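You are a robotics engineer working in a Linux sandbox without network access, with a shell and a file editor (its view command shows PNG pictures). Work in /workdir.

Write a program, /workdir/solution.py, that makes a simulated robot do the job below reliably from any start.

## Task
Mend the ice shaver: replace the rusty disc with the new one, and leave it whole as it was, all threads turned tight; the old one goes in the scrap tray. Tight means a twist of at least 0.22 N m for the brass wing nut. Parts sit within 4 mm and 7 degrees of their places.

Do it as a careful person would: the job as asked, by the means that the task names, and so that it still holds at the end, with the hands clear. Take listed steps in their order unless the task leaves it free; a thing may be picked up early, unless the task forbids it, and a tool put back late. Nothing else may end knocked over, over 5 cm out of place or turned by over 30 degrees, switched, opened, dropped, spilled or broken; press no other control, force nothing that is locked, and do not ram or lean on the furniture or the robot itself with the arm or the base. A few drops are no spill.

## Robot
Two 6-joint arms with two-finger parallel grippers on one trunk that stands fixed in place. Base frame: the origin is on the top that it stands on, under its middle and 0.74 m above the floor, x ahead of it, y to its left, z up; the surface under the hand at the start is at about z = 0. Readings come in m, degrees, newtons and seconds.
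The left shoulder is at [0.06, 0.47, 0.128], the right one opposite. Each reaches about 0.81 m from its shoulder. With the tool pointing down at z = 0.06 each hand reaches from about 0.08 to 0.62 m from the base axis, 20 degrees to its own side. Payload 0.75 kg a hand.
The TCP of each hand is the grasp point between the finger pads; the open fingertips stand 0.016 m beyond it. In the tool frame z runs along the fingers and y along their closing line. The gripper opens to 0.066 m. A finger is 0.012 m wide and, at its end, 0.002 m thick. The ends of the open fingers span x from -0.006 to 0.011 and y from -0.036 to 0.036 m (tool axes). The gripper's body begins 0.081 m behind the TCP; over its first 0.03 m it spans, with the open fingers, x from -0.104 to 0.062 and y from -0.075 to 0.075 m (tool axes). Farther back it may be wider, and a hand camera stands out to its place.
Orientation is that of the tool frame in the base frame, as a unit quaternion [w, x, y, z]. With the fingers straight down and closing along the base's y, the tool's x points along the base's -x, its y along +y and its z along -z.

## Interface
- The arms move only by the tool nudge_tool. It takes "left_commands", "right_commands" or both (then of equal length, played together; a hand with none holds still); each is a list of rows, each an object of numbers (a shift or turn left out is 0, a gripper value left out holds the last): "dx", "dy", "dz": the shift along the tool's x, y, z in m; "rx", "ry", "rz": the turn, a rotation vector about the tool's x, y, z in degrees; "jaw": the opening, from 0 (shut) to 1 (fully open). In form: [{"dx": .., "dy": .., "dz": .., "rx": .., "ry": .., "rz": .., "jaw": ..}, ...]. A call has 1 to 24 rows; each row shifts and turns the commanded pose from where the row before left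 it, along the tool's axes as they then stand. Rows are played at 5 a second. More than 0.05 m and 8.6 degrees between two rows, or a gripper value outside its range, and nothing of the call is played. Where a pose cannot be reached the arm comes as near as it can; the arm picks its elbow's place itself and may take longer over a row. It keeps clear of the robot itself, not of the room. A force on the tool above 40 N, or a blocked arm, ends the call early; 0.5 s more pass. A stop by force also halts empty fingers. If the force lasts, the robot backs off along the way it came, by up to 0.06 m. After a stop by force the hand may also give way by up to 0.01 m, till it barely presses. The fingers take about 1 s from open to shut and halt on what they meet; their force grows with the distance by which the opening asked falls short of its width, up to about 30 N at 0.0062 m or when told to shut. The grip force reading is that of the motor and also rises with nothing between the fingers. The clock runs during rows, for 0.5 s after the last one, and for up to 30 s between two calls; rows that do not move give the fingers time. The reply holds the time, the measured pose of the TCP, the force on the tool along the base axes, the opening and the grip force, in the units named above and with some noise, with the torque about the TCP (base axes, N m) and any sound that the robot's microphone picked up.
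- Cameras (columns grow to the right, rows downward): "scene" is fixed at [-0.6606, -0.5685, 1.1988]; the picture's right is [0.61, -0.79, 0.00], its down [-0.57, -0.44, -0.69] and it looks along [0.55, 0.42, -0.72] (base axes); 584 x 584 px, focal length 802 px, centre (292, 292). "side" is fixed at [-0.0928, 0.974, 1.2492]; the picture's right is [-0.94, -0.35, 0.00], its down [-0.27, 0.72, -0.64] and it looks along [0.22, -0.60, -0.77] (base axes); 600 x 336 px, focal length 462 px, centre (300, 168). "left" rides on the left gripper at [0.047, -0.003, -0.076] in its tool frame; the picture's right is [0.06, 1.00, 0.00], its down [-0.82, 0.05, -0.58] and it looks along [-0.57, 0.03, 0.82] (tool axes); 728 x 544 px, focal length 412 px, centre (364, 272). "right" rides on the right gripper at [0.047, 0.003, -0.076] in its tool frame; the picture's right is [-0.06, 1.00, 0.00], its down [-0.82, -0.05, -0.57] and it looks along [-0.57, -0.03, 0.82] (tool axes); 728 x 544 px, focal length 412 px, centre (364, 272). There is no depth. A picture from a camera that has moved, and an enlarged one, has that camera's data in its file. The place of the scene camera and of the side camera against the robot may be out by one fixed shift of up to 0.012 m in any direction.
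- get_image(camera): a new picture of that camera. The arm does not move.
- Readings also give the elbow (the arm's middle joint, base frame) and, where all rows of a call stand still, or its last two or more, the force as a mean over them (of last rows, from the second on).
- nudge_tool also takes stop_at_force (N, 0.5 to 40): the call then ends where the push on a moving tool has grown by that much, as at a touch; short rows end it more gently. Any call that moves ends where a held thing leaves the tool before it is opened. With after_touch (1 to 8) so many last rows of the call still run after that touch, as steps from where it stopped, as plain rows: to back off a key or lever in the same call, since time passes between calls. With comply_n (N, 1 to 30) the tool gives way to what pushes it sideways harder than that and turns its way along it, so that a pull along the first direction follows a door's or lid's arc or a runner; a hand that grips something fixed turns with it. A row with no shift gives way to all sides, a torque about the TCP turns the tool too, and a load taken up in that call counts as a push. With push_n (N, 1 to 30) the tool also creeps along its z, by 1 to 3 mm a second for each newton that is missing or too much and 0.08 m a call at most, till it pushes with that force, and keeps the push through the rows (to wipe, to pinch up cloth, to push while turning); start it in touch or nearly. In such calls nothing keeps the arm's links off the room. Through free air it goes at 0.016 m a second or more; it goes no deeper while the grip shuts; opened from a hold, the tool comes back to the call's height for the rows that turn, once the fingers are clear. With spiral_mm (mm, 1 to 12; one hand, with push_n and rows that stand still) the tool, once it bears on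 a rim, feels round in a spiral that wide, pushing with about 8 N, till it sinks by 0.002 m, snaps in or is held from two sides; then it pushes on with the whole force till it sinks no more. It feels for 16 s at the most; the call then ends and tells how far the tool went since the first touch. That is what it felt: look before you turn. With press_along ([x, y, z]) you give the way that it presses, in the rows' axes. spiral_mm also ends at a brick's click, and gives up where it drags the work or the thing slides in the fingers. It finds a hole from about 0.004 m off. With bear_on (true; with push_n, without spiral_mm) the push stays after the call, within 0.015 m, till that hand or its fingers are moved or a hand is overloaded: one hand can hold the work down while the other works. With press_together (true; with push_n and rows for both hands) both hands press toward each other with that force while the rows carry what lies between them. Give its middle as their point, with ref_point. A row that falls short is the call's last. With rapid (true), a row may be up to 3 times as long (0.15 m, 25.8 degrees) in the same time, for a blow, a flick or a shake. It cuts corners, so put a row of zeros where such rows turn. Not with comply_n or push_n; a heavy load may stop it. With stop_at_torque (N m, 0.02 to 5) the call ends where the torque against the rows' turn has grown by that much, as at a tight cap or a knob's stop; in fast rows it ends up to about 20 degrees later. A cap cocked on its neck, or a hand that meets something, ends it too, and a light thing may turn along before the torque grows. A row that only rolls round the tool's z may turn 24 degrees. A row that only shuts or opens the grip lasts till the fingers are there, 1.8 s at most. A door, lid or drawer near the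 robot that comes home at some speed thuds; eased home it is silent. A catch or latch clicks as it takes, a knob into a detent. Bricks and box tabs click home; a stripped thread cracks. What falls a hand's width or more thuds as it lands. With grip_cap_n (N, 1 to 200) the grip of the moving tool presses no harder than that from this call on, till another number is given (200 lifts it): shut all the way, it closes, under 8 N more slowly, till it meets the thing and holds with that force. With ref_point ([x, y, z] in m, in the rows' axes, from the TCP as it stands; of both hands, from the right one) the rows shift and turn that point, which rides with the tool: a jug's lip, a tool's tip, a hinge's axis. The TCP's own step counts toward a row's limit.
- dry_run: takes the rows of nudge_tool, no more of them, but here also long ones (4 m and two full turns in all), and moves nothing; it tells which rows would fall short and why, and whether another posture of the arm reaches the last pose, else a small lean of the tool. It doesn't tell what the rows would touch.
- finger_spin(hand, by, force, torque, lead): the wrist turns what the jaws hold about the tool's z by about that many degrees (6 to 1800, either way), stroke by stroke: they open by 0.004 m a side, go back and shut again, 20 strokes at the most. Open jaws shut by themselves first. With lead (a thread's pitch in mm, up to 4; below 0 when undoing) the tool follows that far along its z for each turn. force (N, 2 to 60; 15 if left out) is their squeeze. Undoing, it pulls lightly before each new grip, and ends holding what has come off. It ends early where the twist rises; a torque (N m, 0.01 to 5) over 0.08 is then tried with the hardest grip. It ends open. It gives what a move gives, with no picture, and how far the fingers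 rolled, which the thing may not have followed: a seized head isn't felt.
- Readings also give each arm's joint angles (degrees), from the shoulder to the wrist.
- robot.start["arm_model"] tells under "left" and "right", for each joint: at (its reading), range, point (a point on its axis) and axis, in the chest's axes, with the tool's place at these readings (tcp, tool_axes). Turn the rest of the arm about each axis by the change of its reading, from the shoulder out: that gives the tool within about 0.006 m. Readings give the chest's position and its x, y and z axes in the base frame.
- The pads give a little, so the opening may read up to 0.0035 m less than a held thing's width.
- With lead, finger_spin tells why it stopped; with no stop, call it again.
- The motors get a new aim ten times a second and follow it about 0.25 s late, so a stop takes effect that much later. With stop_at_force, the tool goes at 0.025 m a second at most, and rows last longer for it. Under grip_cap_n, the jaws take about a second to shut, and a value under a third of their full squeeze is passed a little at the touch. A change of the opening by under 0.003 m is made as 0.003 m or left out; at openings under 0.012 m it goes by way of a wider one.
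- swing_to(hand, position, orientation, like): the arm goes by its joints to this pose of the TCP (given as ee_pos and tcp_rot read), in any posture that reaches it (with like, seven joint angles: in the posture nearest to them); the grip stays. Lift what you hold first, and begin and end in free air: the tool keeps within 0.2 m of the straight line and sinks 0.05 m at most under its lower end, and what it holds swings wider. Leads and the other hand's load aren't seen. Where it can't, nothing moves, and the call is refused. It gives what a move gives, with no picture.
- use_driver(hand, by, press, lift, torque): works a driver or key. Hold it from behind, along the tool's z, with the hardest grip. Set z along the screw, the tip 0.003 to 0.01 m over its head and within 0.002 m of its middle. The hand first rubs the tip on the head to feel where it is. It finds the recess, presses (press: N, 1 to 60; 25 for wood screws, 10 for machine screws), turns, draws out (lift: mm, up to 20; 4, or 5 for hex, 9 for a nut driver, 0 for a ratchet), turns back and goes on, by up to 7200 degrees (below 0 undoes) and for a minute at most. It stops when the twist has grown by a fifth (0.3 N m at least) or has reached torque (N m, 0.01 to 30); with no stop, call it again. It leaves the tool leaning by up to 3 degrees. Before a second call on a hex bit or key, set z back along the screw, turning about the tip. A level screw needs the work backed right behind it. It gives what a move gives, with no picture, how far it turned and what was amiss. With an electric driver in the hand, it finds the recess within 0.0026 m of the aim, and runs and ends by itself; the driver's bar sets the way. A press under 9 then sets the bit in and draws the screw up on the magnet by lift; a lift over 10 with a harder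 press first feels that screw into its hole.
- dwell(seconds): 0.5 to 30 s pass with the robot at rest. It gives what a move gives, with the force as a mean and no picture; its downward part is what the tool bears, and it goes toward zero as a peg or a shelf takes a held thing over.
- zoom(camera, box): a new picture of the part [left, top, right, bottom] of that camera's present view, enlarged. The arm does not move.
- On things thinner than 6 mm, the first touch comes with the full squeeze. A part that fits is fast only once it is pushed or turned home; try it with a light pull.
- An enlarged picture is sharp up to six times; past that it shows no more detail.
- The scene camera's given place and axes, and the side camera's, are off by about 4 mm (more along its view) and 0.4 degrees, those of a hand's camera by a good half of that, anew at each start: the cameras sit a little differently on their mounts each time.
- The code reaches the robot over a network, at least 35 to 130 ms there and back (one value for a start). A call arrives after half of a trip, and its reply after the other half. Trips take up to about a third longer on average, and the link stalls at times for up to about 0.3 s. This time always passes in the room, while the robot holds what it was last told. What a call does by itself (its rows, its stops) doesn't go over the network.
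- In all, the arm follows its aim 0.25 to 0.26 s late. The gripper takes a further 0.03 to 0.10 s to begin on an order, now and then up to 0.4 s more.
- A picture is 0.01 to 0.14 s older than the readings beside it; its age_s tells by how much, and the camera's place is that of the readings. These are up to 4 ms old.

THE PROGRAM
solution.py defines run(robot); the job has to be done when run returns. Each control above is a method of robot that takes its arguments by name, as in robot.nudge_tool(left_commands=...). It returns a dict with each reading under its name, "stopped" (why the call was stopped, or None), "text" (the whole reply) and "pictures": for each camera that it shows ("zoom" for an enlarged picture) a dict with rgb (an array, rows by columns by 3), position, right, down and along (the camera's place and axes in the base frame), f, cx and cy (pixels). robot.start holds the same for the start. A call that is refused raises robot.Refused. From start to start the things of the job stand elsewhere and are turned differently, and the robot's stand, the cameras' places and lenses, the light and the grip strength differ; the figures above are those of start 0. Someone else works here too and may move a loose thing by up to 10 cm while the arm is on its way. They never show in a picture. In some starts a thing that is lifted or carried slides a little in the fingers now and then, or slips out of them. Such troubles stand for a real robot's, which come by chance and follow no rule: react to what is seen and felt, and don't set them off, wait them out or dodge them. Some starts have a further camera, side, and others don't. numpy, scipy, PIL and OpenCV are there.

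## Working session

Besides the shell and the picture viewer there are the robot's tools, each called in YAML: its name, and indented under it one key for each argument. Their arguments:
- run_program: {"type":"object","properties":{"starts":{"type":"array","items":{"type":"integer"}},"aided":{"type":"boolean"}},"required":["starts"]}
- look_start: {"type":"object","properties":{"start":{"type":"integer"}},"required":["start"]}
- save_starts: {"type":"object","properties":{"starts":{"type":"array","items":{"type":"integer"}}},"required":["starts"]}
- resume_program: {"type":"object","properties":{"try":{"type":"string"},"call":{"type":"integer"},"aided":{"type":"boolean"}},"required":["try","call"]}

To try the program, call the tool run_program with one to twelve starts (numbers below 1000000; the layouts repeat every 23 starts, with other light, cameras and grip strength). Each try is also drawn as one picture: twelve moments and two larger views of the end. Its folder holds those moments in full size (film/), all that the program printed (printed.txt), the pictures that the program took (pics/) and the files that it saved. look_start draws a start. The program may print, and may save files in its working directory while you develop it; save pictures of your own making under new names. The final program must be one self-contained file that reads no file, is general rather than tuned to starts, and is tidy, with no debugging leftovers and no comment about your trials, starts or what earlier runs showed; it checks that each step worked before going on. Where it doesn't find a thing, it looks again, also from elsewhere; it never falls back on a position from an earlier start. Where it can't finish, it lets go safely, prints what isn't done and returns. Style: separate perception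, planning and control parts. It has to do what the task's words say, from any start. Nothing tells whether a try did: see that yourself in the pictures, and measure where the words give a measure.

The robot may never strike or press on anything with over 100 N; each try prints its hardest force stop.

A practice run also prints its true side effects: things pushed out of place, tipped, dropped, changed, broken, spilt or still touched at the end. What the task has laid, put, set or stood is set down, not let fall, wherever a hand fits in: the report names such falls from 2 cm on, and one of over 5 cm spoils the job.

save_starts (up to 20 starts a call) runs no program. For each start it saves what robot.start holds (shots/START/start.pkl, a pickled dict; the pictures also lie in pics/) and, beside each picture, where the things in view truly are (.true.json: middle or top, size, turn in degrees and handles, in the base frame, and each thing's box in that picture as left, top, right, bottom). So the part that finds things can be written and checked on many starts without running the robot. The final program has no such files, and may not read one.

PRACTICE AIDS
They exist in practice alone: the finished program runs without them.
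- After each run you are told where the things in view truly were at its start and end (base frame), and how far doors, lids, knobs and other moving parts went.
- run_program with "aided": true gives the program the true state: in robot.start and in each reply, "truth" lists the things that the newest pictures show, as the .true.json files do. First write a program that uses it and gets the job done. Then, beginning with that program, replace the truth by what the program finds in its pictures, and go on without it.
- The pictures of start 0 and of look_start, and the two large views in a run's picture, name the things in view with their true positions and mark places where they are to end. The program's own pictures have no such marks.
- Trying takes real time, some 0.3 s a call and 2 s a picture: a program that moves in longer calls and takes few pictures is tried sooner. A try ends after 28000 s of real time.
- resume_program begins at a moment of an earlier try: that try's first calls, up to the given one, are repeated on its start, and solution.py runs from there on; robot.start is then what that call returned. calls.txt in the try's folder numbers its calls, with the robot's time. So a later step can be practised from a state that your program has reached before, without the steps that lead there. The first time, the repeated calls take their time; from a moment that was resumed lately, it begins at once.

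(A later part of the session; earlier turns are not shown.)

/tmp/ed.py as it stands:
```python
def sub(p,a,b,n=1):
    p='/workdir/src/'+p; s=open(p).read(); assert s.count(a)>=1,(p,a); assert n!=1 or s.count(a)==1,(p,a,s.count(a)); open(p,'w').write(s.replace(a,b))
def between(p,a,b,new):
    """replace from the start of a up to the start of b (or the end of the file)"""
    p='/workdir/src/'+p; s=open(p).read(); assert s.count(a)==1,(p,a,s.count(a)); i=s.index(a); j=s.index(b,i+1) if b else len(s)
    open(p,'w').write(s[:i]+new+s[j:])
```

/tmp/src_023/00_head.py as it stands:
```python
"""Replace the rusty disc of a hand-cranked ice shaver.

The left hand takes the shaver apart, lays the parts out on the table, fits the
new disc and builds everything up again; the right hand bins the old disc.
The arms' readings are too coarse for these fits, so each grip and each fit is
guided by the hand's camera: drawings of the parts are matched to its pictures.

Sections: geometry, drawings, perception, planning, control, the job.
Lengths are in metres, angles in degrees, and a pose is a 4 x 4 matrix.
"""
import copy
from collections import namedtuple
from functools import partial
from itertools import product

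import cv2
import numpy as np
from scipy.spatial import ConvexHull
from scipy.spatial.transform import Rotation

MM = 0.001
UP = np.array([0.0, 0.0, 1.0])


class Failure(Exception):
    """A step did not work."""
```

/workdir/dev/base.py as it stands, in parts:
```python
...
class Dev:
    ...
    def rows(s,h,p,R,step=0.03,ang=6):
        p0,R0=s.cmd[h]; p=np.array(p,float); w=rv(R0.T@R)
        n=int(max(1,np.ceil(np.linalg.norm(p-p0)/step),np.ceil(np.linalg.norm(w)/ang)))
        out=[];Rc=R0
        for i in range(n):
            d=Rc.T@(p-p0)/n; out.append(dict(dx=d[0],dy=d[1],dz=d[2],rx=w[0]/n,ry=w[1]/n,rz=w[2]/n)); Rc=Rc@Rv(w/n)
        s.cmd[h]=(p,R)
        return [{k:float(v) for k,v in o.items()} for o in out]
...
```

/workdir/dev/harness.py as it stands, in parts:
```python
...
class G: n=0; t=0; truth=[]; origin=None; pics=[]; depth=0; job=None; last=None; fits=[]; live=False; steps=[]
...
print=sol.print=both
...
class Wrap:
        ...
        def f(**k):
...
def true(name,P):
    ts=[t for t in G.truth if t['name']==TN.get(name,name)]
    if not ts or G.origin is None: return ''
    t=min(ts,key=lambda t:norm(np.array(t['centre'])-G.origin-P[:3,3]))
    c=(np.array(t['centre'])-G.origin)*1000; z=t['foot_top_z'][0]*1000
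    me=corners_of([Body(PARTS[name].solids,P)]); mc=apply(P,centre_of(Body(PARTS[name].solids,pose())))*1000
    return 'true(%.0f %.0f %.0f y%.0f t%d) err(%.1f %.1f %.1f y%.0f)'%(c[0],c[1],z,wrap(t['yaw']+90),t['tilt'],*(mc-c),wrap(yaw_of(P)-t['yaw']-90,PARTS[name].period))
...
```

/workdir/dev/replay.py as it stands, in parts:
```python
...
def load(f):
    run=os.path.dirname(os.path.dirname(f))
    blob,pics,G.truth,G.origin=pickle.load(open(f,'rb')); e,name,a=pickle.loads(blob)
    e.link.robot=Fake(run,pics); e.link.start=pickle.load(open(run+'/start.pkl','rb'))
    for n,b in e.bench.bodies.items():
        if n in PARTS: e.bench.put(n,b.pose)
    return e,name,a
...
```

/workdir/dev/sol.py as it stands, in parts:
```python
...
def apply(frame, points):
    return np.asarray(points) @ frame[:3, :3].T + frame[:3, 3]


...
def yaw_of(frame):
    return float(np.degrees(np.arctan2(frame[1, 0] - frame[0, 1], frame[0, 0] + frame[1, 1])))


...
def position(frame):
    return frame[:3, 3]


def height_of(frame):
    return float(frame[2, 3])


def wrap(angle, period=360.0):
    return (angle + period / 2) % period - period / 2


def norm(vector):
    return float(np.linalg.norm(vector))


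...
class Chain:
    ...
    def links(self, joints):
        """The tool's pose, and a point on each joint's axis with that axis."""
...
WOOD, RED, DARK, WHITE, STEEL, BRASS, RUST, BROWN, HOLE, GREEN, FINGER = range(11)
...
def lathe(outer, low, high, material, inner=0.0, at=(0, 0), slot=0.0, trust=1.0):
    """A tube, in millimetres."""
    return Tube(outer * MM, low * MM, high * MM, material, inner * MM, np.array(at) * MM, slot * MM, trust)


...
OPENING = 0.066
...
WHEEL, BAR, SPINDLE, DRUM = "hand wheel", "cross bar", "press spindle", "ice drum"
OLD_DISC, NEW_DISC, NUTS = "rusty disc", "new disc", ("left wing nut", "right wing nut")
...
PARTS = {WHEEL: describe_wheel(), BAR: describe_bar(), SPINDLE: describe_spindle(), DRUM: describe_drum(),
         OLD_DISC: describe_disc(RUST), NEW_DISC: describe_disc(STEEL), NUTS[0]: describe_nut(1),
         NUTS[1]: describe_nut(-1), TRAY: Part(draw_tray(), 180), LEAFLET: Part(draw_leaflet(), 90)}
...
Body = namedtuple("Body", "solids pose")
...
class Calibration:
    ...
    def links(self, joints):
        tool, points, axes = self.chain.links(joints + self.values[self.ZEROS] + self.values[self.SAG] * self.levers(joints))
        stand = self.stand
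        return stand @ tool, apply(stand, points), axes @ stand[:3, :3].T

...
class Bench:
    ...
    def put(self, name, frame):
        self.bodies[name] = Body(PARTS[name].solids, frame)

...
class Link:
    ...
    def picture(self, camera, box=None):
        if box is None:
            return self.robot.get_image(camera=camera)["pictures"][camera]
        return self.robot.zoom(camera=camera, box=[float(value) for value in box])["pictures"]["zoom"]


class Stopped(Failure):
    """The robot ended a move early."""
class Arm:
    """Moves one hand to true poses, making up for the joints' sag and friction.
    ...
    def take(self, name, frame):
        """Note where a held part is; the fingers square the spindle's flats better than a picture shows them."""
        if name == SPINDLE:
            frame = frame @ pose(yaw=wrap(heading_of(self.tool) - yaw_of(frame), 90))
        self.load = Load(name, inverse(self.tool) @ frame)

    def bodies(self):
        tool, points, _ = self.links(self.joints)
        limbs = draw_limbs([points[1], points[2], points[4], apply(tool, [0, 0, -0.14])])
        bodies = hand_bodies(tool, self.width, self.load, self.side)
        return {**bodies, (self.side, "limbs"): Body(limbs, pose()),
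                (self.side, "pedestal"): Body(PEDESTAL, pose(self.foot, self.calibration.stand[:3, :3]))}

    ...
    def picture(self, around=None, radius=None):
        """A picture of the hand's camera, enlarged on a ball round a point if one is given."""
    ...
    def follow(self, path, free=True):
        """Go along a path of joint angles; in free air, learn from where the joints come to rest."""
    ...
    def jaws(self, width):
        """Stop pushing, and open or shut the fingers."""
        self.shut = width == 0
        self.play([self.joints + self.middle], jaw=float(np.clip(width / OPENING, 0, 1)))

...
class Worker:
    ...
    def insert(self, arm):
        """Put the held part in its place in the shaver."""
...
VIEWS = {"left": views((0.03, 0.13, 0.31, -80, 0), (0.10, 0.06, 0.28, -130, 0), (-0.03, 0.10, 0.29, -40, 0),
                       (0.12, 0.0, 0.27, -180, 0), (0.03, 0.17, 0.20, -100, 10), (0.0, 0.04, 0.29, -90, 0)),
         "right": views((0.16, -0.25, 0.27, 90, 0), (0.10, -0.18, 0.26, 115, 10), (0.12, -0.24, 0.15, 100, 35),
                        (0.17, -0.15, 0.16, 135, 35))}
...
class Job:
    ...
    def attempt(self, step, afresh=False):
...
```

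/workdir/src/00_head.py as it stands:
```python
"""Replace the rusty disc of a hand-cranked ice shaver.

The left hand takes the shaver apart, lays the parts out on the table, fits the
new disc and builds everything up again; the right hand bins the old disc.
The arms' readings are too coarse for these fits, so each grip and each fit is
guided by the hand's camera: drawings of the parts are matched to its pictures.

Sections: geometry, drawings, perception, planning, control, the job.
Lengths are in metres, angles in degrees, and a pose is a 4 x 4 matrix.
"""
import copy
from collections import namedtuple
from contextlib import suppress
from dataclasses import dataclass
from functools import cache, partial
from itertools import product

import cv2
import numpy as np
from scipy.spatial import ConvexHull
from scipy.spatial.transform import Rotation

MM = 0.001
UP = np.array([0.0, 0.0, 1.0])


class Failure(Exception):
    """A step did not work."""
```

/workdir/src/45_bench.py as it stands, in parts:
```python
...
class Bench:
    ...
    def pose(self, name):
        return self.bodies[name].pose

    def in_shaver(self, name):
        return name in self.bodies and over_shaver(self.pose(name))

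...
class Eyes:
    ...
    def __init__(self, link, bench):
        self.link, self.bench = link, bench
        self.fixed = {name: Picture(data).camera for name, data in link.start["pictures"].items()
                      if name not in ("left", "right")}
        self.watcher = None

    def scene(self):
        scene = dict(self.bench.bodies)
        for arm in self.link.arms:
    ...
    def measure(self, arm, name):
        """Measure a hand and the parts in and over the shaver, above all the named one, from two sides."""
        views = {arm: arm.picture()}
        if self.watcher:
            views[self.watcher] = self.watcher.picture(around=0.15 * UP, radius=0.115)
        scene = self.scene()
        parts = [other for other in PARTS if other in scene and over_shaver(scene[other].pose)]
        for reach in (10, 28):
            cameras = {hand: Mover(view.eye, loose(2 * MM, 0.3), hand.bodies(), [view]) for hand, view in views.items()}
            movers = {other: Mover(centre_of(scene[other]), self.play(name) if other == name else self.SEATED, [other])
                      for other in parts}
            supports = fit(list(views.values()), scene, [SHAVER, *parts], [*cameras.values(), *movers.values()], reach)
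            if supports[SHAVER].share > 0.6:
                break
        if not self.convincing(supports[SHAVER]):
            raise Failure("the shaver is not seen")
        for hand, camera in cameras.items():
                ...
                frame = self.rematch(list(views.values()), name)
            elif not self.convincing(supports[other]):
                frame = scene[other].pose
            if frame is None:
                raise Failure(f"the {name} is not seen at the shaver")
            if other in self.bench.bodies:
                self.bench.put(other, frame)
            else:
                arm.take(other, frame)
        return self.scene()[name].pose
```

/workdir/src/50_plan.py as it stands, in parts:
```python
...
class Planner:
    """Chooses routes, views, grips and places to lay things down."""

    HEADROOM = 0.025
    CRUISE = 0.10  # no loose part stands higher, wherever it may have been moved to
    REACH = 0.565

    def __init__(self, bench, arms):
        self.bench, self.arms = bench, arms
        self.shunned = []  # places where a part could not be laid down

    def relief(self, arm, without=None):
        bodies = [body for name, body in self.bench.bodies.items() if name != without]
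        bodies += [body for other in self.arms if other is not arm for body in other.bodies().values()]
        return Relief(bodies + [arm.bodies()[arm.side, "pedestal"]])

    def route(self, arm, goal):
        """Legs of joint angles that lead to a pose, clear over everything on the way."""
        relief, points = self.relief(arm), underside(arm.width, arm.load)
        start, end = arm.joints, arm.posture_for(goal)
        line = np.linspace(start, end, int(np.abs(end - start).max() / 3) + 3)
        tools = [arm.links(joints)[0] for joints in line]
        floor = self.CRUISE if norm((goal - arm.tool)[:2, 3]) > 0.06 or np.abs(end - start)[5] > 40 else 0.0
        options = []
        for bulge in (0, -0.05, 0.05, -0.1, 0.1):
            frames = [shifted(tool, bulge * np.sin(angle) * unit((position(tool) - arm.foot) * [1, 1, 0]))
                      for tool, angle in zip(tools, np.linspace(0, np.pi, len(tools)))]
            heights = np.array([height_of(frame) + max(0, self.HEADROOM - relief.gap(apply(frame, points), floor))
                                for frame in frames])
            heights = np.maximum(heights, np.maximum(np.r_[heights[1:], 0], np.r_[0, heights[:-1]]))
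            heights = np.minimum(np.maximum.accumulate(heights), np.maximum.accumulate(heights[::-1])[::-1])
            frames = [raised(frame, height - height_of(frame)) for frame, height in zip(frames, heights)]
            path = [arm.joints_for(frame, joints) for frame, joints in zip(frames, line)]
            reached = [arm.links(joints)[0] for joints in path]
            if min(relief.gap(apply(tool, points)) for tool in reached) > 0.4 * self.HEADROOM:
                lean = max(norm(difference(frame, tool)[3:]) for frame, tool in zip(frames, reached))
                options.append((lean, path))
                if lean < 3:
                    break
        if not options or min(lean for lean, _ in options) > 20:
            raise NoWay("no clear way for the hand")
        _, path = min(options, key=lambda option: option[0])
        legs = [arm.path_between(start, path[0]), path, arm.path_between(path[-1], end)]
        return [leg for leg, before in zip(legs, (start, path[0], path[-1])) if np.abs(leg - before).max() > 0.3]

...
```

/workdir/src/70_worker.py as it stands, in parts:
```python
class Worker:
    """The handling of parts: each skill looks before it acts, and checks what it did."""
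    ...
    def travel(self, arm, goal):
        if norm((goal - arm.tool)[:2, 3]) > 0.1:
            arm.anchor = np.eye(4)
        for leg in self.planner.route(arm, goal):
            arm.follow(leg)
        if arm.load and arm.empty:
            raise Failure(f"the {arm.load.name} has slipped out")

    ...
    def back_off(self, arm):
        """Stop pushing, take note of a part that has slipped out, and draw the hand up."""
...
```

View /tmp/a.png

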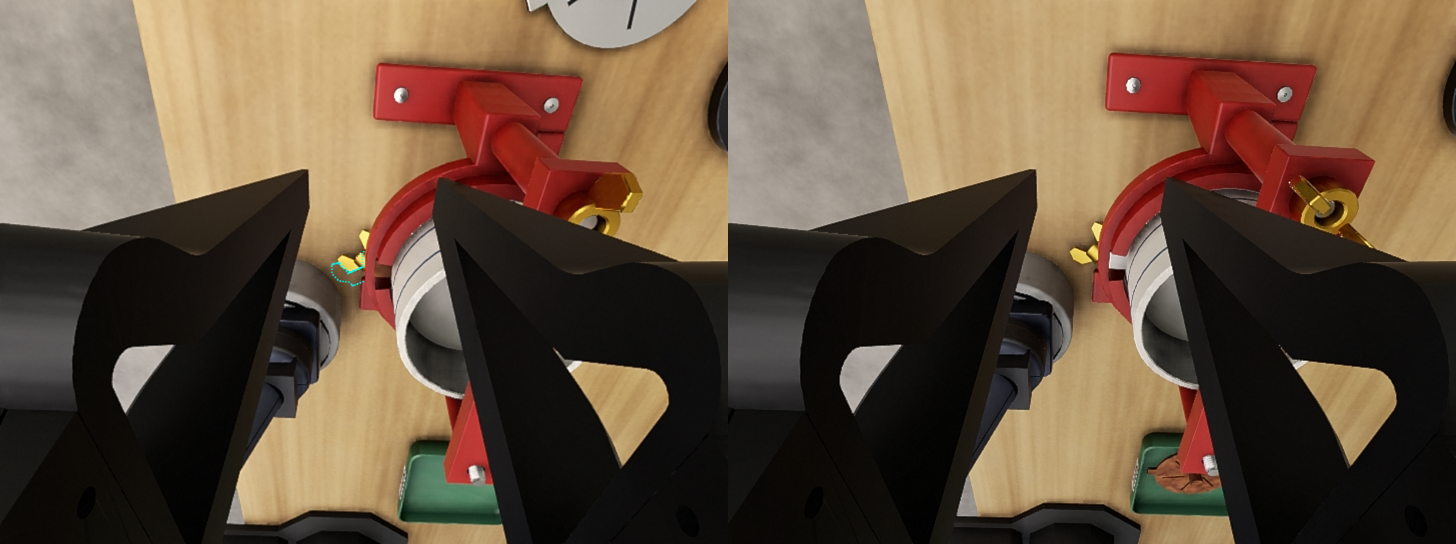

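```bash
cd /workdir && python3 - <<'E'
import sys; sys.path.insert(0,'/tmp')
from ed import *
sub('45_bench.py','''        self.watcher = None

    def scene''','''        self.watcher = None
        self.turns = {}  # how each part was turned in the shaver when it was last handled

    def scene''')
sub('45_bench.py','''        for reach in (10, 28):
            cameras = {hand''','''        for other in set(parts) - {name}:
            scene[other] = Body(PARTS[other].solids, PARTS[other].home @ pose(yaw=self.turns.get(other, 0)))
        for reach in (10, 28):
            cameras = {hand''')
sub('45_bench.py','''                arm.take(other, frame)
        return self.scene()[name].pose''','''                arm.take(other, frame)
        frame = self.scene()[name].pose
        self.turns[name] = yaw_of(frame)
        return frame''')
E
python3 build.py dev; cat > /tmp/t1.py <<'E'
import sys,glob; sys.path.insert(0,'/workdir/dev')
from replay import *
import harness
harness.log=lambda *a:None
from multiprocessing import Pool
def one(f):
    blob,pics,truth,origin=pickle.load(open(f,'rb')); e,name,a=pickle.loads(blob)
    if a[1] not in(WHEEL,BAR) or not a[0].load or NEW_DISC not in e.bench.bodies or not e.bench.in_shaver(NEW_DISC): return None
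    e,name,a=load(f); old=e.bench.pose(SPINDLE); t=[t for t in G.truth if t['name']=='press spindle']
    if not t: return None
    t=t[0]
    e.turns={n:round(yaw_of(b.pose)/90)*90 if n not in NUTS else yaw_of(b.pose) for n,b in e.bench.bodies.items()}
    try: e.measure(*a)
    except Failure: return None
    P=e.bench.pose(SPINDLE)
    return f.split('/')[3],f.split('/')[-1][:4],a[1][:4],(apply(old,[0,0,.109])*1000)[:2],(apply(P,[0,0,.109])*1000)[:2],round(wrap(yaw_of(P),90),1),np.round((np.array(t['centre'])-G.origin)*1000)[:2],t['tilt']
fs=sorted(glob.glob('/workdir/runs/027_start*/snaps/*measure.pkl'))
fs=[f for f in fs if int(f.split('/')[-1][:4])<1240]
with Pool(8) as p:
    for r in p.map(one,fs):
        if r and (r[2]=='hand' or '15' in r[0]): print(*r)
E
nproc; python3 /tmp/t1.py | head -80
```

```text
2250 lines
2
0: 027_start14 1146 hand [ 0.9  0.6] [ 0.9  0.5] -0.8 [ 1.0  0.0] 0
0: 027_start14 1151 hand [ 0.8  0.6] [ 0.8  0.7] -0.4 [ 1.0  0.0] 0
0: 027_start14 1162 hand [ 0.8  0.9] [ 0.8  1.1] 0.1 [ 1.0  0.0] 0
0: 027_start14 1168 hand [ 0.9  1.1] [ 0.1  0.4] -0.1 [ 1.0  0.0] 0
0: 027_start14 1182 hand [ 0.2  0.4] [ 0.7 -0.1] -0.2 [ 1.0  0.0] 0
0: 027_start15 0690 cros [-0.8  2.0] [-0.4  1.6] -0.5 [ 0.0  1.0] 0
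0: 027_start15 0695 cros [-0.9  2.3] [-0.3  1.1] -0.4 [ 0.0  1.0] 0
0: 027_start15 0713 cros [-0.9  2.2] [ 0.1  4.2] -0.9 [ 0.0  3.0] 2
0: 027_start15 0723 cros [-0.3  4.5] [-0.6 -0.1] -0.8 [ 0.0  1.0] 1
0: 027_start15 0743 cros [-3.5  6.0] [-0.3  1.7] -0.5 [ 0.0  1.0] 0
0: 027_start15 1158 hand [-3.9  7.4] [-0.7  1.3] 0.6 [ 0.0  1.0] 0
0: 027_start15 1165 hand [-4.0  7.5] [-0.6  0.9] 0.6 [ 0.0  1.0] 0
0: 027_start15 1172 hand [-4.0  7.4] [-0.4  0.8] 0.2 [ 0.0  1.0] 0
0: 027_start15 1177 hand [-4.0  7.4] [-0.4  0.9] -0.1 [ 0.0  1.0] 0
0: 027_start15 1184 hand [-3.6  7.4] [-0.6  0.8] 0.6 [ 0.0  1.0] 0
0: 027_start15 1188 hand [-4.0  7.2] [-0.6  1.0] 0.9 [ 0.0  1.0] 0
0: 027_start15 1196 hand [-3.9  7.2] [-0.3  0.8] -0.1 [ 0.0  1.0] 0
0: 027_start15 1204 hand [-3.8  7.2] [-0.1  0.9] -0.0 [ 0.0  1.0] 0
0: 027_start15 1211 hand [-3.4  7.3] [-0.4  0.4] 0.5 [ 0.0  1.0] 1
0: 027_start15 1215 hand [-3.6  7.1] [-0.2  1.0] 0.1 [ 0.0  1.0] 0
0: 027_start15 1224 hand [-3.3  7.2] [-0.5  0.3] 0.2 [ 0.0  1.0] 1
0: 027_start15 1228 hand [-3.7  7.1] [-0.3  0.9] -0.2 [ 0.0  1.0] 0
0: 027_start15 1235 hand [-3.4  7.2] [-0.4  0.8] 0.2 [ 0.0  1.0] 0
0: 027_start16 1083 hand [-1.6  1.8] [-0.8  0.2] -0.3 [-1.0  1.0] 0
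0: 027_start16 1090 hand [-1.7  2.0] [-0.8  0.3] -0.3 [-1.0  1.0] 0
0: 027_start16 1105 hand [-1.5  1.6] [-0.8  0.3] -0.0 [-1.0  1.0] 0
0: 027_start16 1109 hand [-1.7  1.7] [-1.4  1.9] -0.1 [-1.0  1.0] 0
0: 027_start16 1128 hand [-1.7  2.2] [-0.5  1.1] 0.5 [-1.0  1.0] 0
0: 027_start17 1130 hand [ 0.0  0.4] [ 0.1  0.3] -0.5 [ 0.0  0.0] 0
0: 027_start17 1135 hand [ 0.0  0.4] [ 0.1  0.4] -0.5 [ 0.0  0.0] 0
0: 027_start17 1145 hand [-0.0  0.5] [-0.8  2.1] 0.3 [ 0.0  0.0] 0
0: 027_start17 1148 hand [-1.1  2.0] [-1.0  1.9] 0.5 [ 0.0  0.0] 0
0: 027_start17 1157 hand [-1.2  2.3] [-0.7 -1.2] 0.2 [ 0.0 -1.0] 1
0: 027_start18 1114 hand [ 0.3 -0.4] [ 0.2 -0.1] 0.5 [ 1.0 -1.0] 0
0: 027_start18 1118 hand [ 0.2 -0.3] [ 0.1 -0.1] 0.5 [ 1.0 -1.0] 0
0: 027_start18 1128 hand [ 0.1 -0.2] [-0.0 -0.8] 0.4 [ 0.0 -1.0] 1
0: 027_start18 1132 hand [-0.4 -0.4] [-0.2  0.5] 0.1 [ 0.0  0.0] 0
0: 027_start18 1141 hand [-0.4  0.3] [ 0.6 -0.4] 0.5 [ 1.0 -1.0] 1
0: 027_start4 1082 hand [-0.1  0.2] [ 0.1  0.2] 0.7 [ 1.0  0.0] 0
0: 027_start4 1085 hand [-0.2  0.3] [ 0.1  0.1] 0.6 [ 1.0  0.0] 0
0: 027_start4 1095 hand [-0.1  0.3] [-0.5  0.6] -0.3 [ 1.0  0.0] 0
0: 027_start4 1098 hand [-0.6  0.6] [-0.3  1.6] -0.3 [ 1.0  0.0] 0
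0: 027_start4 1107 hand [-0.8  1.8] [ 0.3  0.1] 0.5 [ 1.0  0.0] 0
0: 027_start6 1119 hand [-0.0  0.5] [ 0.0  0.3] -0.2 [ 0.0  0.0] 0
0: 027_start6 1126 hand [-0.1  0.6] [-0.2  0.2] -0.1 [ 0.0  0.0] 0
0: 027_start6 1135 hand [-0.2  0.6] [-1.2  1.6] 0.1 [ 0.0  0.0] 0
0: 027_start6 1143 hand [-1.2  1.6] [-0.4 -0.1] -0.3 [ 0.0  0.0] 0
0: 027_start6 1159 hand [-1.0  1.5] [-0.2 -0.5] 0.5 [ 0.0 -1.0] 0
```

```bash
cd /workdir && python3 - <<'E'
import sys; sys.path.insert(0,'/tmp')
from ed import *
sub('00_head.py','from itertools import product','from itertools import permutations, product')
sub('50_plan.py','''    REACH = 0.565
''','''    REACH = 0.565
    CORNERS = np.array([(0.11, -0.08, 0), (0.11, 0.12, 0)])  # of the way round the shaver's open side
''')
sub('50_plan.py','''    def route(self, arm, goal):''','''    def stops(self, arm, goal):
        """The poses by way of which a hand goes to a goal; a nut is not carried over the open drum."""
        start = arm.tool
        for corners in [(), *permutations(self.CORNERS, 1), *permutations(self.CORNERS)]:
            spots = np.array([position(start), *corners, position(goal)])[:, :2]
            nearest = np.linalg.norm(np.linspace(spots[:-1], spots[1:]), axis=2).min()
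            if arm.load and arm.load.name in NUTS and nearest > 0.07:
                high = max(start, goal, key=height_of)
                return [pose(corner + height_of(high) * UP, high[:3, :3]) for corner in corners] + [goal]
        return [goal]

    def route(self, arm, goal):''')
sub('70_worker.py','''        for leg in self.planner.route(arm, goal):
            arm.follow(leg)
''','''        for stop in self.planner.stops(arm, goal):
            for leg in self.planner.route(arm, stop):
                arm.follow(leg)
''')
E
cat > exp/drop.py <<'E'
# practice experiment: let go of parts during take-off, and note where they come to rest
import re
start=int(re.search(r'start(\d+)',os.getcwd()).group(1)); rng=np.random.default_rng(start)
class D: target=None; origin=None; dist=0; done=False
_lift=sol.Worker.lift
def lift(s,arm,name):
    D.origin=position(arm.tool); return _lift(s,arm,name)
sol.Worker.lift=lift
_s=sol.Arm.send
def send(s,rows,aims,**k):
    if s.side=='left' and s.load and s.load.name==D.target and not D.done and D.origin is not None and len(aims)==len(rows):
        far=[norm(position(s.links(a)[0])-D.origin)>D.dist for a in aims]
        if any(far):
            i=far.index(True); rows=[dict(r) for r in rows[:i+2]]; rows[max(i-1,0)]['jaw']=min(1,(s.width+0.008)/OPENING); D.done=True
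            _s(s,rows,aims[:i+2]); log('DROPPED',D.target,'%.0f'%(D.dist*1000),fmt(s.carried)); s.jaws(0)
            raise Stopped('dropped')
    return _s(s,rows,aims,**k)
sol.Arm.send=send
steps=job.steps(); order=[WHEEL,NUTS[1],NUTS[0],BAR,SPINDLE,DRUM,OLD_DISC]
firsts=globals().get('FIRSTS',[0,0,1,3,4,5]); first=firsts[start%len(firsts)]
for i,(title,step) in enumerate(steps[:10]):
    pickle.dump((job,i,G.n,G.origin,job.link.start),open('state_%d.pkl'%i,'wb'))
    print('== %d %s (call %d)'%(i,title,G.n))
    D.target=order[i-3] if i-3>=first else None; D.done=False; D.origin=None
    D.dist=rng.uniform(.035,.12)
    try: step(); continue
    except Failure as e:
        if not D.done: print('failed',e); break
    name=D.target; D.target=None; at=job.left.carried
    job.link.robot.dwell(seconds=1.5); job.back_off(); job.worker.travel(job.left,VIEWS['left'][0]); ts=[]
    for cam in ('left','right','scene'):
        job.link.picture(cam); ts+=[t for t in G.truth if t['name']==TN.get(name,name)]
    ts.sort(key=lambda t:norm((np.array(t['centre'])-G.origin-position(at))[:2])+(1 if name in NUTS and abs(t['centre'][2]-.174)<.002 else 0))
    pickle.dump((job,i,G.n,G.origin,job.link.start),open('dropped_%d.pkl'%i,'wb'))
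    if not ts: print('DROP',name,fmt(at),'unseen'); break
    t=ts[0]; c=(np.array(t['centre'])-G.origin)*1000
    print('DROP %s d%.0f from %s -> %s tilt %d yaw %d (call %d)'%(name,D.dist*1000,fmt(at),c,t['tilt'],wrap(t['yaw']+90),G.n))
    if c[2]>62 and norm(c[:2])<120:
        if t['tilt']>5 or not job.attempt(step): break
    else:
        job.bench.bodies.pop(name,None); job.bench.unsure.discard(name)
        if t['tilt']<5: job.bench.put(name,pose(c/1000*[1,1,0],yaw=t['yaw']+90))
        else: job.bench.bodies['junk%d'%i]=Body([lathe(25 if name in NUTS else 70,0,2*c[2],DARK,trust=0)],pose(c/1000*[1,1,0]))
E
python3 build.py dev - /workdir/exp/drop.py; python3 -c "
import json;print(json.dumps(json.load(open('/workdir/shots/3/pics/000_scene.true.json')) if False else '')[:10])"; ls shots | head -3; find shots -name '*.true.json' | head -1 | xargs head -c 900
```

```text
2263 lines
""
0
1
10
{"time_s": 0.0, "things": [{"name": "new disc", "centre": [0.18, 0.316, 0.009], "size": [0.1, 0.12, 0.018], "yaw": -58.0, "tilt": 0, "foot_top_z": [0.0, 0.018], "box": [189, 240, 230, 278]}, {"name": "ice drum", "centre": [0.13, 0.1, 0.112], "size": [0.1, 0.098, 0.052], "yaw": -90.0, "tilt": 0, "foot_top_z": [0.086, 0.138], "box": [273, 195, 316, 240]}, {"name": "press spindle", "centre": [0.13, 0.1, 0.146], "size": [0.089, 0.089, 0.109], "yaw": -90.0, "tilt": 0, "foot_top_z": [0.092, 0.201], "box": [279, 196, 313, 229]}, {"name": "cross bar", "centre": [0.13, 0.1, 0.163], "size": [0.184, 0.028, 0.026], "yaw": -90.0, "tilt": 0, "foot_top_z": [0.15, 0.176], "box": [257, 186, 332, 230]}, {"name": "hand wheel", "centre": [0.13, 0.099, 0.206], "size": [0.1, 0.1, 0.042], "yaw": -90.0, "tilt": 1, "foot_top_z": [0.183, 0.228], "box": [272, 180, 317, 220]}, {"name": "brass wing nut", "centre":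 [
```

run_program:
  starts: [102,103,104,105,106,107,108,109,110,111,112,113]
  aided: true

```text
start 102: the program ran to its end; ended at 206 s after 108 calls; force stops 0; side effects: none; picture: runs/028_start102/film.png
truly, at the start (base frame, m): new disc middle [0.246, 0.369, 0.009], turned -33.0 degrees; ice drum middle [0.13, 0.1, 0.112], turned -90.0 degrees; press spindle middle [0.13, 0.1, 0.146], turned -90.0 degrees; cross bar middle [0.13, 0.1, 0.163], turned -90.0 degrees; hand wheel middle [0.13, 0.099, 0.206], turned -90.0 degrees; brass wing nut middle [0.13, 0.178, 0.174], turned -90.0 degrees; brass wing nut middle [0.13, 0.022, 0.173], turned -90.0 degrees; rusty disc middle [0.13, 0.1, 0.091], turned -90.0 degrees; shave tray top [0.21, -0.27, 0.004], turned -90.0 degrees; shaver leaflet middle [0.466, 0.434, 0.133], turned -85.0 degrees; scrap tray middle [0.21, -0.27, 0.011], turned -90.0 degrees
truly, at the end (base frame, m): new disc middle [0.246, 0.369, 0.009], turned -33.0 degrees; ice drum middle [0.131, 0.099, 0.112], turned -91.0 degrees; press spindle middle [0.129, 0.1, 0.146], turned -90.0 degrees; cross bar middle [0.13, 0.1, 0.163], turned -90.0 degrees; hand wheel middle [0.172, 0.096, 0.158], turned -102.0 degrees; brass wing nut middle [0.13, 0.178, 0.174], turned -90.0 degrees; brass wing nut middle [0.13, 0.022, 0.173], turned -90.0 degrees; rusty disc middle [0.13, 0.1, 0.091], turned -90.0 degrees; shave tray top [0.21, -0.27, 0.004], turned -90.0 degrees; scrap tray middle [0.21, -0.27, 0.011], turned -90.0 degrees; shaver leaflet middle [0.466, 0.434, 0.133], turned -85.0 degrees
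108: DROP hand wheel d60 from (50.4 20.1 224.2 y0.2 t1.3) -> [ 42.0  -4.0 158.0] tilt 114 yaw -12 (call 108)

start 103: the program ran to its end; ended at 721 s after 538 calls; force stops 0; side effects: none; picture: runs/028_start103/film.png
truly, at the start (base frame, m): new disc middle [0.112, 0.302, 0.009], turned 76.0 degrees; ice drum middle [0.13, 0.1, 0.112], turned -90.0 degrees; press spindle middle [0.13, 0.1, 0.146], turned -90.0 degrees; cross bar middle [0.13, 0.1, 0.163], turned -90.0 degrees; hand wheel middle [0.13, 0.099, 0.206], turned -90.0 degrees; brass wing nut middle [0.13, 0.178, 0.174], turned -90.0 degrees; brass wing nut middle [0.13, 0.022, 0.173], turned -90.0 degrees; shave tray top [0.21, -0.27, 0.004], turned -90.0 degrees; shaver leaflet middle [0.416, 0.386, 0.133], turned -106.0 degrees; scrap tray middle [0.21, -0.27, 0.011], turned -90.0 degrees
truly, at the end (base frame, m): new disc middle [0.112, 0.302, 0.009], turned 76.0 degrees; ice drum middle [0.273, 0.157, 0.026], turned -21.0 degrees; press spindle middle [0.277, 0.448, 0.054], turned -90.0 degrees; cross bar middle [0.265, 0.602, 0.013], turned -90.0 degrees; hand wheel middle [-0.011, 0.296, 0.021], turned 113.0 degrees; brass wing nut middle [0.153, 0.271, 0.008], turned 48.0 degrees; brass wing nut middle [0.414, 0.009, 0.007], turned 180.0 degrees; rusty disc middle [0.194, -0.068, 0.009], turned -90.0 degrees; shave tray top [0.21, -0.27, 0.004], turned -90.0 degrees; scrap tray middle [0.21, -0.27, 0.011], turned -90.0 degrees
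113: DROP hand wheel d108 from (-95.0 68.2 160.9 y-0.1 t1.1) -> [-141.0  196.0   21.0] tilt 0 yaw -157 (call 113)
228: DROP right wing nut d108 from (110.9 -77.7 182.5 y113.4 t0.6) -> [284.0 -91.0   7.0] tilt 118 yaw -90 (call 228)
322: DROP left wing nut d44 from (40.1 104.6 148.5 y74.0 t0.7) -> [  23.0  171.0    8.0] tilt 90 yaw 138 (call 322)
351: DROP cross bar d60 from (-1.0 3.3 202.8 y0.0 t0.2) -> [   0.0    0.0  163.0] tilt 0 yaw 0 (call 351)
408: DROP press spindle d91 from (49.3 36.7 169.8 y-3.3 t0.4) -> [ -3.0  -2.0 146.0] tilt 0 yaw -5 (call 408)
474: DROP ice drum d95 from (85.0 52.7 128.0 y2.8 t3.9) -> [ 143.0   57.0   26.0] tilt 180 yaw 69 (call 474)
506: DROP rusty disc d72 from (0.8 -1.2 179.1 y-0.4 t1.0) -> [  0.0   0.0  91.0] tilt 0 yaw 1 (call 506)

start 104: the program ran to its end; ended at 541 s after 369 calls; force stops 0; side effects: none; picture: runs/028_start104/film.png
truly, at the start (base frame, m): new disc middle [0.201, 0.264, 0.009], turned -60.0 degrees; ice drum middle [0.13, 0.1, 0.112], turned -90.0 degrees; press spindle middle [0.13, 0.1, 0.146], turned -90.0 degrees; cross bar middle [0.13, 0.1, 0.163], turned -90.0 degrees; hand wheel middle [0.13, 0.099, 0.206], turned -90.0 degrees; brass wing nut middle [0.13, 0.178, 0.174], turned -90.0 degrees; brass wing nut middle [0.13, 0.022, 0.173], turned -90.0 degrees; rusty disc middle [0.13, 0.1, 0.091], turned -90.0 degrees; shave tray top [0.21, -0.27, 0.004], turned -90.0 degrees; shaver leaflet middle [0.513, 0.399, 0.133], turned -91.0 degrees; scrap tray middle [0.21, -0.27, 0.011], turned -90.0 degrees
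truly, at the end (base frame, m): new disc middle [0.201, 0.265, 0.009], turned -60.0 degrees; ice drum middle [0.13, 0.102, 0.112], turned -91.0 degrees; press spindle middle [0.131, 0.114, 0.146], turned -91.0 degrees; cross bar middle [0.246, 0.191, 0.013], turned -29.0 degrees; hand wheel middle [0.337, 0.222, 0.021], turned -74.0 degrees; brass wing nut middle [0.051, 0.194, 0.012], turned -50.0 degrees; brass wing nut middle [0.173, 0.017, 0.02], turned 22.0 degrees; rusty disc middle [0.13, 0.1, 0.091], turned -90.0 degrees; shave tray top [0.21, -0.27, 0.004], turned -90.0 degrees; scrap tray middle [0.21, -0.27, 0.011], turned -90.0 degrees; shaver leaflet middle [0.513, 0.399, 0.133], turned -91.0 degrees
216: DROP right wing nut d67 from (92.5 -82.2 181.0 y113.7 t1.2) -> [ 43.0 -83.0  20.0] tilt 0 yaw 112 (call 216)
310: DROP left wing nut d99 from (-90.4 98.3 123.7 y30.4 t0.4) -> [-79.0  94.0  12.0] tilt 0 yaw 40 (call 310)
340: DROP cross bar d97 from (96.5 77.8 161.1 y23.3 t0.9) -> [ 116.0   91.0   13.0] tilt 180 yaw 61 (call 340)
369: DROP press spindle d70 from (0.4 -1.0 164.7 y2.1 t0.3) -> [   1.0   14.0  146.0] tilt 13 yaw -1 (call 369)

start 105: the program ran to its end; ended at 817 s after 586 calls; force stops 0; side effects: none; picture: runs/028_start105/film.png
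truly, at the start (base frame, m): new disc middle [0.286, 0.085, 0.009], turned 26.0 degrees; ice drum middle [0.13, 0.1, 0.112], turned -90.0 degrees; press spindle middle [0.13, 0.1, 0.146], turned -90.0 degrees; cross bar middle [0.13, 0.1, 0.163], turned -90.0 degrees; hand wheel middle [0.13, 0.099, 0.206], turned -90.0 degrees; brass wing nut middle [0.13, 0.178, 0.174], turned -90.0 degrees; brass wing nut middle [0.13, 0.022, 0.173], turned -90.0 degrees; shave tray top [0.21, -0.27, 0.004], turned -90.0 degrees; shaver leaflet middle [0.465, 0.435, 0.133], turned -84.0 degrees; scrap tray middle [0.21, -0.27, 0.011], turned -90.0 degrees
truly, at the end (base frame, m): new disc middle [0.286, 0.084, 0.009], turned 25.0 degrees; ice drum middle [0.19, 0.662, 0.026], turned -90.0 degrees; press spindle middle [0.285, 0.457, 0.054], turned -90.0 degrees; cross bar middle [0.284, 0.153, 0.014], turned -88.0 degrees; hand wheel middle [0.176, 0.344, 0.021], turned -124.0 degrees; brass wing nut middle [0.308, 0.263, 0.012], turned 75.0 degrees; brass wing nut middle [-0.038, 0.219, 0.012], turned -110.0 degrees; rusty disc middle [0.093, -0.07, 0.009], turned -60.0 degrees; shave tray top [0.21, -0.27, 0.004], turned -90.0 degrees; scrap tray middle [0.21, -0.27, 0.011], turned -90.0 degrees
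391: DROP cross bar d110 from (99.9 74.8 161.4 y10.7 t0.8) -> [ 154.0   53.0   14.0] tilt 177 yaw 2 (call 391)
419: DROP press spindle d81 from (-32.5 28.2 186.5 y0.5 t0.3) -> [ -2.0  -1.0 146.0] tilt 0 yaw 7 (call 419)
479: DROP ice drum d87 from (-0.6 1.5 177.5 y-0.3 t0.6) -> [   1.0    0.0  112.0] tilt 0 yaw 2 (call 479)
545: DROP rusty disc d59 from (0.8 -0.3 176.9 y-0.5 t0.2) -> [  0.0   0.0  91.0] tilt 0 yaw 1 (call 545)
570:     out of reach

start 106: the program ran to its end; ended at 324 s after 199 calls; force stops 0; side effects: shave nut1 is still touched; picture: runs/028_start106/film.png
truly, at the start (base frame, m): new disc middle [0.238, 0.356, 0.009], turned 90.0 degrees; ice drum middle [0.13, 0.1, 0.112], turned -90.0 degrees; press spindle middle [0.13, 0.1, 0.146], turned -90.0 degrees; cross bar middle [0.13, 0.1, 0.163], turned -90.0 degrees; hand wheel middle [0.13, 0.099, 0.206], turned -90.0 degrees; brass wing nut middle [0.13, 0.178, 0.174], turned -90.0 degrees; brass wing nut middle [0.13, 0.022, 0.173], turned -90.0 degrees; shave tray top [0.21, -0.27, 0.004], turned -90.0 degrees; shaver leaflet middle [0.459, 0.406, 0.133], turned -79.0 degrees; scrap tray middle [0.21, -0.27, 0.011], turned -90.0 degrees
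truly, at the end (base frame, m): new disc middle [0.238, 0.356, 0.009], turned 90.0 degrees; ice drum middle [0.13, 0.1, 0.112], turned -90.0 degrees; press spindle middle [0.13, 0.1, 0.146], turned -90.0 degrees; cross bar middle [0.13, 0.1, 0.163], turned -90.0 degrees; hand wheel middle [0.274, 0.23, 0.021], turned -90.0 degrees; brass wing nut middle [0.13, 0.178, 0.174], turned -90.0 degrees; brass wing nut middle [0.13, 0.023, 0.192], turned 24.0 degrees; rusty disc middle [0.13, 0.1, 0.091], turned -90.0 degrees; shave tray top [0.21, -0.27, 0.004], turned -90.0 degrees; scrap tray middle [0.21, -0.27, 0.011], turned -90.0 degrees
199: failed the right wing nut is not seen at the shaver

start 107: the program ran to its end; ended at 325 s after 201 calls; force stops 0; side effects: none; picture: runs/028_start107/film.png
truly, at the start (base frame, m): new disc middle [0.234, 0.371, 0.009], turned -124.0 degrees; ice drum middle [0.13, 0.1, 0.112], turned -90.0 degrees; press spindle middle [0.13, 0.1, 0.146], turned -90.0 degrees; cross bar middle [0.13, 0.1, 0.163], turned -90.0 degrees; hand wheel middle [0.13, 0.099, 0.206], turned -90.0 degrees; brass wing nut middle [0.13, 0.178, 0.174], turned -90.0 degrees; brass wing nut middle [0.13, 0.022, 0.173], turned -90.0 degrees; shave tray top [0.21, -0.27, 0.004], turned -90.0 degrees; shaver leaflet middle [0.481, 0.473, 0.133], turned -90.0 degrees; scrap tray middle [0.21, -0.27, 0.011], turned -90.0 degrees
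truly, at the end (base frame, m): new disc middle [0.234, 0.371, 0.009], turned -124.0 degrees; ice drum middle [0.13, 0.1, 0.112], turned -90.0 degrees; press spindle middle [0.13, 0.1, 0.146], turned -90.0 degrees; cross bar middle [0.13, 0.1, 0.163], turned -90.0 degrees; hand wheel middle [0.267, 0.241, 0.021], turned -89.0 degrees; brass wing nut middle [0.13, 0.178, 0.174], turned -90.0 degrees; brass wing nut middle [0.13, 0.022, 0.18], turned 26.0 degrees; rusty disc middle [0.13, 0.1, 0.091], turned -90.0 degrees; shave tray top [0.21, -0.27, 0.004], turned -90.0 degrees; scrap tray middle [0.21, -0.27, 0.011], turned -90.0 degrees
201: failed stopped in row 5 (left hand): the held thing left the tool; the commanded pose is now the measured one

start 108: the program ran to its end; ended at 644 s after 466 calls; force stops 0; side effects: shave nut0 on the floor; picture: runs/028_start108/film.png
truly, at the start (base frame, m): new disc middle [0.222, 0.348, 0.009], turned 39.0 degrees; ice drum middle [0.13, 0.1, 0.112], turned -90.0 degrees; press spindle middle [0.13, 0.1, 0.146], turned -90.0 degrees; cross bar middle [0.13, 0.1, 0.163], turned -90.0 degrees; hand wheel middle [0.13, 0.099, 0.206], turned -90.0 degrees; brass wing nut middle [0.13, 0.178, 0.174], turned -90.0 degrees; brass wing nut middle [0.13, 0.022, 0.173], turned -90.0 degrees; rusty disc middle [0.13, 0.1, 0.091], turned -90.0 degrees; shave tray top [0.21, -0.27, 0.004], turned -90.0 degrees; shaver leaflet middle [0.472, 0.456, 0.133], turned -83.0 degrees; scrap tray middle [0.21, -0.27, 0.011], turned -90.0 degrees
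truly, at the end (base frame, m): new disc middle [0.222, 0.348, 0.009], turned 39.0 degrees; ice drum middle [0.136, 0.09, 0.118], turned -97.0 degrees; press spindle middle [0.292, 0.507, 0.054], turned -90.0 degrees; cross bar middle [0.149, 0.281, 0.013], turned -30.0 degrees; hand wheel middle [0.475, 0.192, 0.008], turned 104.0 degrees; brass wing nut middle [-0.31, 0.162, -0.728], turned 108.0 degrees; brass wing nut middle [0.116, -0.223, 0.008], turned 85.0 degrees; rusty disc middle [0.13, 0.1, 0.091], turned -90.0 degrees; shave tray top [0.21, -0.27, 0.004], turned -90.0 degrees; scrap tray middle [0.21, -0.27, 0.011], turned -90.0 degrees; shaver leaflet middle [0.473, 0.457, 0.133], turned -83.0 degrees
111: DROP hand wheel d65 from (74.7 25.2 200.4 y0.2 t0.9) -> [ 345.0   92.0    8.0] tilt 160 yaw -166 (call 111)
209: DROP right wing nut d55 from (89.9 -83.1 184.5 y112.3 t1.1) -> [ -14.0 -323.0    8.0] tilt 90 yaw 175 (call 209)
309: DROP left wing nut d41 from (-42.2 77.8 179.6 y82.8 t1.3) -> [-440.0   62.0 -728.0] tilt 0 yaw -162 (call 309)
340: DROP cross bar d76 from (-1.6 0.0 229.0 y-0.5 t0.1) -> [   0.0    0.0  163.0] tilt 0 yaw 0 (call 340)
402: DROP press spindle d111 from (-31.1 27.0 187.6 y-6.2 t0.7) -> [   2.0    0.0  146.0] tilt 0 yaw -25 (call 402)
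466: DROP ice drum d73 from (16.9 6.0 175.0 y0.0 t2.2) -> [  6.0 -10.0 118.0] tilt 8 yaw -7 (call 466)

start 109: the program ran to its end; ended at 202 s after 107 calls; force stops 0; side effects: none; picture: runs/028_start109/film.png
truly, at the start (base frame, m): new disc middle [0.036, 0.294, 0.009], turned 168.0 degrees; ice drum middle [0.13, 0.1, 0.112], turned -90.0 degrees; press spindle middle [0.13, 0.1, 0.146], turned -90.0 degrees; cross bar middle [0.13, 0.1, 0.163], turned -90.0 degrees; hand wheel middle [0.13, 0.099, 0.206], turned -90.0 degrees; brass wing nut middle [0.13, 0.178, 0.174], turned -90.0 degrees; brass wing nut middle [0.13, 0.022, 0.173], turned -90.0 degrees; shave tray top [0.21, -0.27, 0.004], turned -90.0 degrees; shaver leaflet middle [0.48, 0.389, 0.133], turned -78.0 degrees; scrap tray middle [0.21, -0.27, 0.011], turned -90.0 degrees
truly, at the end (base frame, m): new disc middle [0.036, 0.294, 0.009], turned 168.0 degrees; ice drum middle [0.132, 0.1, 0.112], turned -90.0 degrees; press spindle middle [0.13, 0.1, 0.146], turned -89.0 degrees; cross bar middle [0.13, 0.1, 0.163], turned -90.0 degrees; hand wheel middle [0.168, 0.101, 0.159], turned -92.0 degrees; brass wing nut middle [0.13, 0.178, 0.174], turned -90.0 degrees; brass wing nut middle [0.13, 0.022, 0.173], turned -90.0 degrees; rusty disc middle [0.13, 0.1, 0.091], turned -90.0 degrees; shave tray top [0.21, -0.27, 0.004], turned -90.0 degrees; scrap tray middle [0.21, -0.27, 0.011], turned -90.0 degrees; shaver leaflet middle [0.48, 0.389, 0.133], turned -78.0 degrees
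107: DROP hand wheel d63 from (55.5 17.5 224.8 y-0.2 t1.5) -> [  38.0    1.0  159.0] tilt 107 yaw -2 (call 107)

start 110: the program ran to its end; ended at 198 s after 98 calls; force stops 0; side effects: none; picture: runs/028_start110/film.png
truly, at the start (base frame, m): new disc middle [0.173, 0.277, 0.009], turned -80.0 degrees; ice drum middle [0.13, 0.1, 0.112], turned -90.0 degrees; press spindle middle [0.13, 0.1, 0.146], turned -90.0 degrees; cross bar middle [0.13, 0.1, 0.163], turned -90.0 degrees; hand wheel middle [0.13, 0.099, 0.206], turned -90.0 degrees; brass wing nut middle [0.13, 0.178, 0.174], turned -90.0 degrees; brass wing nut middle [0.13, 0.022, 0.173], turned -90.0 degrees; shave tray top [0.21, -0.27, 0.004], turned -90.0 degrees; shaver leaflet middle [0.434, 0.413, 0.133], turned -97.0 degrees; scrap tray middle [0.21, -0.27, 0.011], turned -90.0 degrees
truly, at the end (base frame, m): new disc middle [0.173, 0.277, 0.009], turned -80.0 degrees; ice drum middle [0.13, 0.1, 0.112], turned -90.0 degrees; press spindle middle [0.13, 0.1, 0.146], turned -90.0 degrees; cross bar middle [0.13, 0.1, 0.163], turned -90.0 degrees; hand wheel middle [0.023, 0.224, 0.021], turned -73.0 degrees; brass wing nut middle [0.13, 0.178, 0.174], turned -90.0 degrees; brass wing nut middle [0.13, 0.022, 0.173], turned -90.0 degrees; rusty disc middle [0.13, 0.1, 0.091], turned -90.0 degrees; shave tray top [0.21, -0.27, 0.004], turned -90.0 degrees; scrap tray middle [0.21, -0.27, 0.011], turned -90.0 degrees
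98: failed stopped in row 4 (left hand): the held thing left the tool; the commanded pose is now the measured one

start 111: the program ran to its end; ended at 262 s after 154 calls; force stops 0; side effects: none; picture: runs/028_start111/film.png
truly, at the start (base frame, m): new disc middle [0.232, 0.308, 0.009], turned -59.0 degrees; ice drum middle [0.13, 0.1, 0.112], turned -90.0 degrees; press spindle middle [0.13, 0.1, 0.146], turned -90.0 degrees; cross bar middle [0.13, 0.1, 0.163], turned -90.0 degrees; hand wheel middle [0.13, 0.099, 0.206], turned -90.0 degrees; brass wing nut middle [0.13, 0.178, 0.174], turned -90.0 degrees; brass wing nut middle [0.13, 0.022, 0.173], turned -90.0 degrees; rusty disc middle [0.13, 0.1, 0.091], turned -90.0 degrees; shave tray top [0.21, -0.27, 0.004], turned -90.0 degrees; scrap tray middle [0.21, -0.27, 0.011], turned -90.0 degrees; shaver leaflet middle [0.516, 0.439, 0.133], turned -92.0 degrees
truly, at the end (base frame, m): new disc middle [0.232, 0.308, 0.009], turned -59.0 degrees; ice drum middle [0.13, 0.1, 0.112], turned -90.0 degrees; press spindle middle [0.13, 0.1, 0.146], turned -90.0 degrees; cross bar middle [0.13, 0.1, 0.163], turned -90.0 degrees; hand wheel middle [0.324, 0.207, 0.021], turned -90.0 degrees; brass wing nut middle [0.13, 0.178, 0.174], turned -90.0 degrees; brass wing nut middle [0.13, 0.022, 0.176], turned 23.0 degrees; rusty disc middle [0.13, 0.1, 0.091], turned -90.0 degrees; shave tray top [0.21, -0.27, 0.004], turned -90.0 degrees; scrap tray middle [0.21, -0.27, 0.011], turned -90.0 degrees
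154: failed the right wing nut is not seen at the shaver

start 112: the program ran to its end; ended at 565 s after 382 calls; force stops 0; side effects: none; picture: runs/028_start112/film.png
truly, at the start (base frame, m): new disc middle [0.173, 0.298, 0.009], turned 179.0 degrees; ice drum middle [0.13, 0.05, 0.112], turned -90.0 degrees; press spindle middle [0.13, 0.05, 0.146], turned -90.0 degrees; cross bar middle [0.13, 0.05, 0.163], turned -90.0 degrees; hand wheel middle [0.13, 0.049, 0.206], turned -90.0 degrees; brass wing nut middle [0.13, 0.128, 0.174], turned -90.0 degrees; brass wing nut middle [0.13, -0.028, 0.173], turned -90.0 degrees; rusty disc middle [0.13, 0.05, 0.091], turned -90.0 degrees; shave tray top [0.21, -0.32, 0.004], turned -90.0 degrees; shaver leaflet middle [0.439, 0.442, 0.133], turned -85.0 degrees; scrap tray middle [0.21, -0.32, 0.011], turned -90.0 degrees
truly, at the end (base frame, m): new disc middle [0.173, 0.298, 0.009], turned 179.0 degrees; ice drum middle [0.13, 0.05, 0.112], turned -90.0 degrees; press spindle middle [0.131, 0.05, 0.146], turned -88.0 degrees; cross bar middle [0.097, 0.242, 0.013], turned -30.0 degrees; hand wheel middle [0.277, 0.218, 0.021], turned -120.0 degrees; brass wing nut middle [-0.035, 0.183, 0.012], turned -111.0 degrees; rusty disc middle [0.13, 0.05, 0.091], turned -90.0 degrees; shave tray top [0.21, -0.32, 0.004], turned -90.0 degrees; scrap tray middle [0.21, -0.32, 0.011], turned -90.0 degrees
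382: failed stopped in row 11 (left hand): the held thing left the tool; the commanded pose is now the measured one

start 113: the program ran to its end; ended at 579 s after 357 calls; force stops 0; side effects: none; picture: runs/028_start113/film.png
truly, at the start (base frame, m): new disc middle [0.0, 0.301, 0.009], turned 101.0 degrees; ice drum middle [0.08, 0.1, 0.112], turned -90.0 degrees; press spindle middle [0.08, 0.1, 0.146], turned -90.0 degrees; cross bar middle [0.08, 0.1, 0.163], turned -90.0 degrees; hand wheel middle [0.08, 0.099, 0.206], turned -90.0 degrees; brass wing nut middle [0.08, 0.178, 0.174], turned -90.0 degrees; brass wing nut middle [0.08, 0.022, 0.173], turned -90.0 degrees; shave tray top [0.16, -0.27, 0.004], turned -90.0 degrees; shaver leaflet middle [0.372, 0.431, 0.133], turned -109.0 degrees; scrap tray middle [0.16, -0.27, 0.011], turned -90.0 degrees
truly, at the end (base frame, m): new disc middle [0.0, 0.301, 0.009], turned 101.0 degrees; ice drum middle [0.08, 0.1, 0.112], turned -90.0 degrees; press spindle middle [0.08, 0.098, 0.146], turned -88.0 degrees; cross bar middle [-0.1, 0.292, 0.013], turned -90.0 degrees; hand wheel middle [0.127, 0.269, 0.021], turned 180.0 degrees; brass wing nut middle [-0.1, 0.171, 0.012], turned -111.0 degrees; brass wing nut middle [-0.064, 0.22, 0.012], turned -112.0 degrees; rusty disc middle [0.08, 0.1, 0.091], turned -90.0 degrees; shave tray top [0.16, -0.27, 0.004], turned -90.0 degrees; scrap tray middle [0.16, -0.27, 0.011], turned -90.0 degrees
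357: failed stopped in row 10 (left hand): the held thing left the tool; the commanded pose is now the measured one
```

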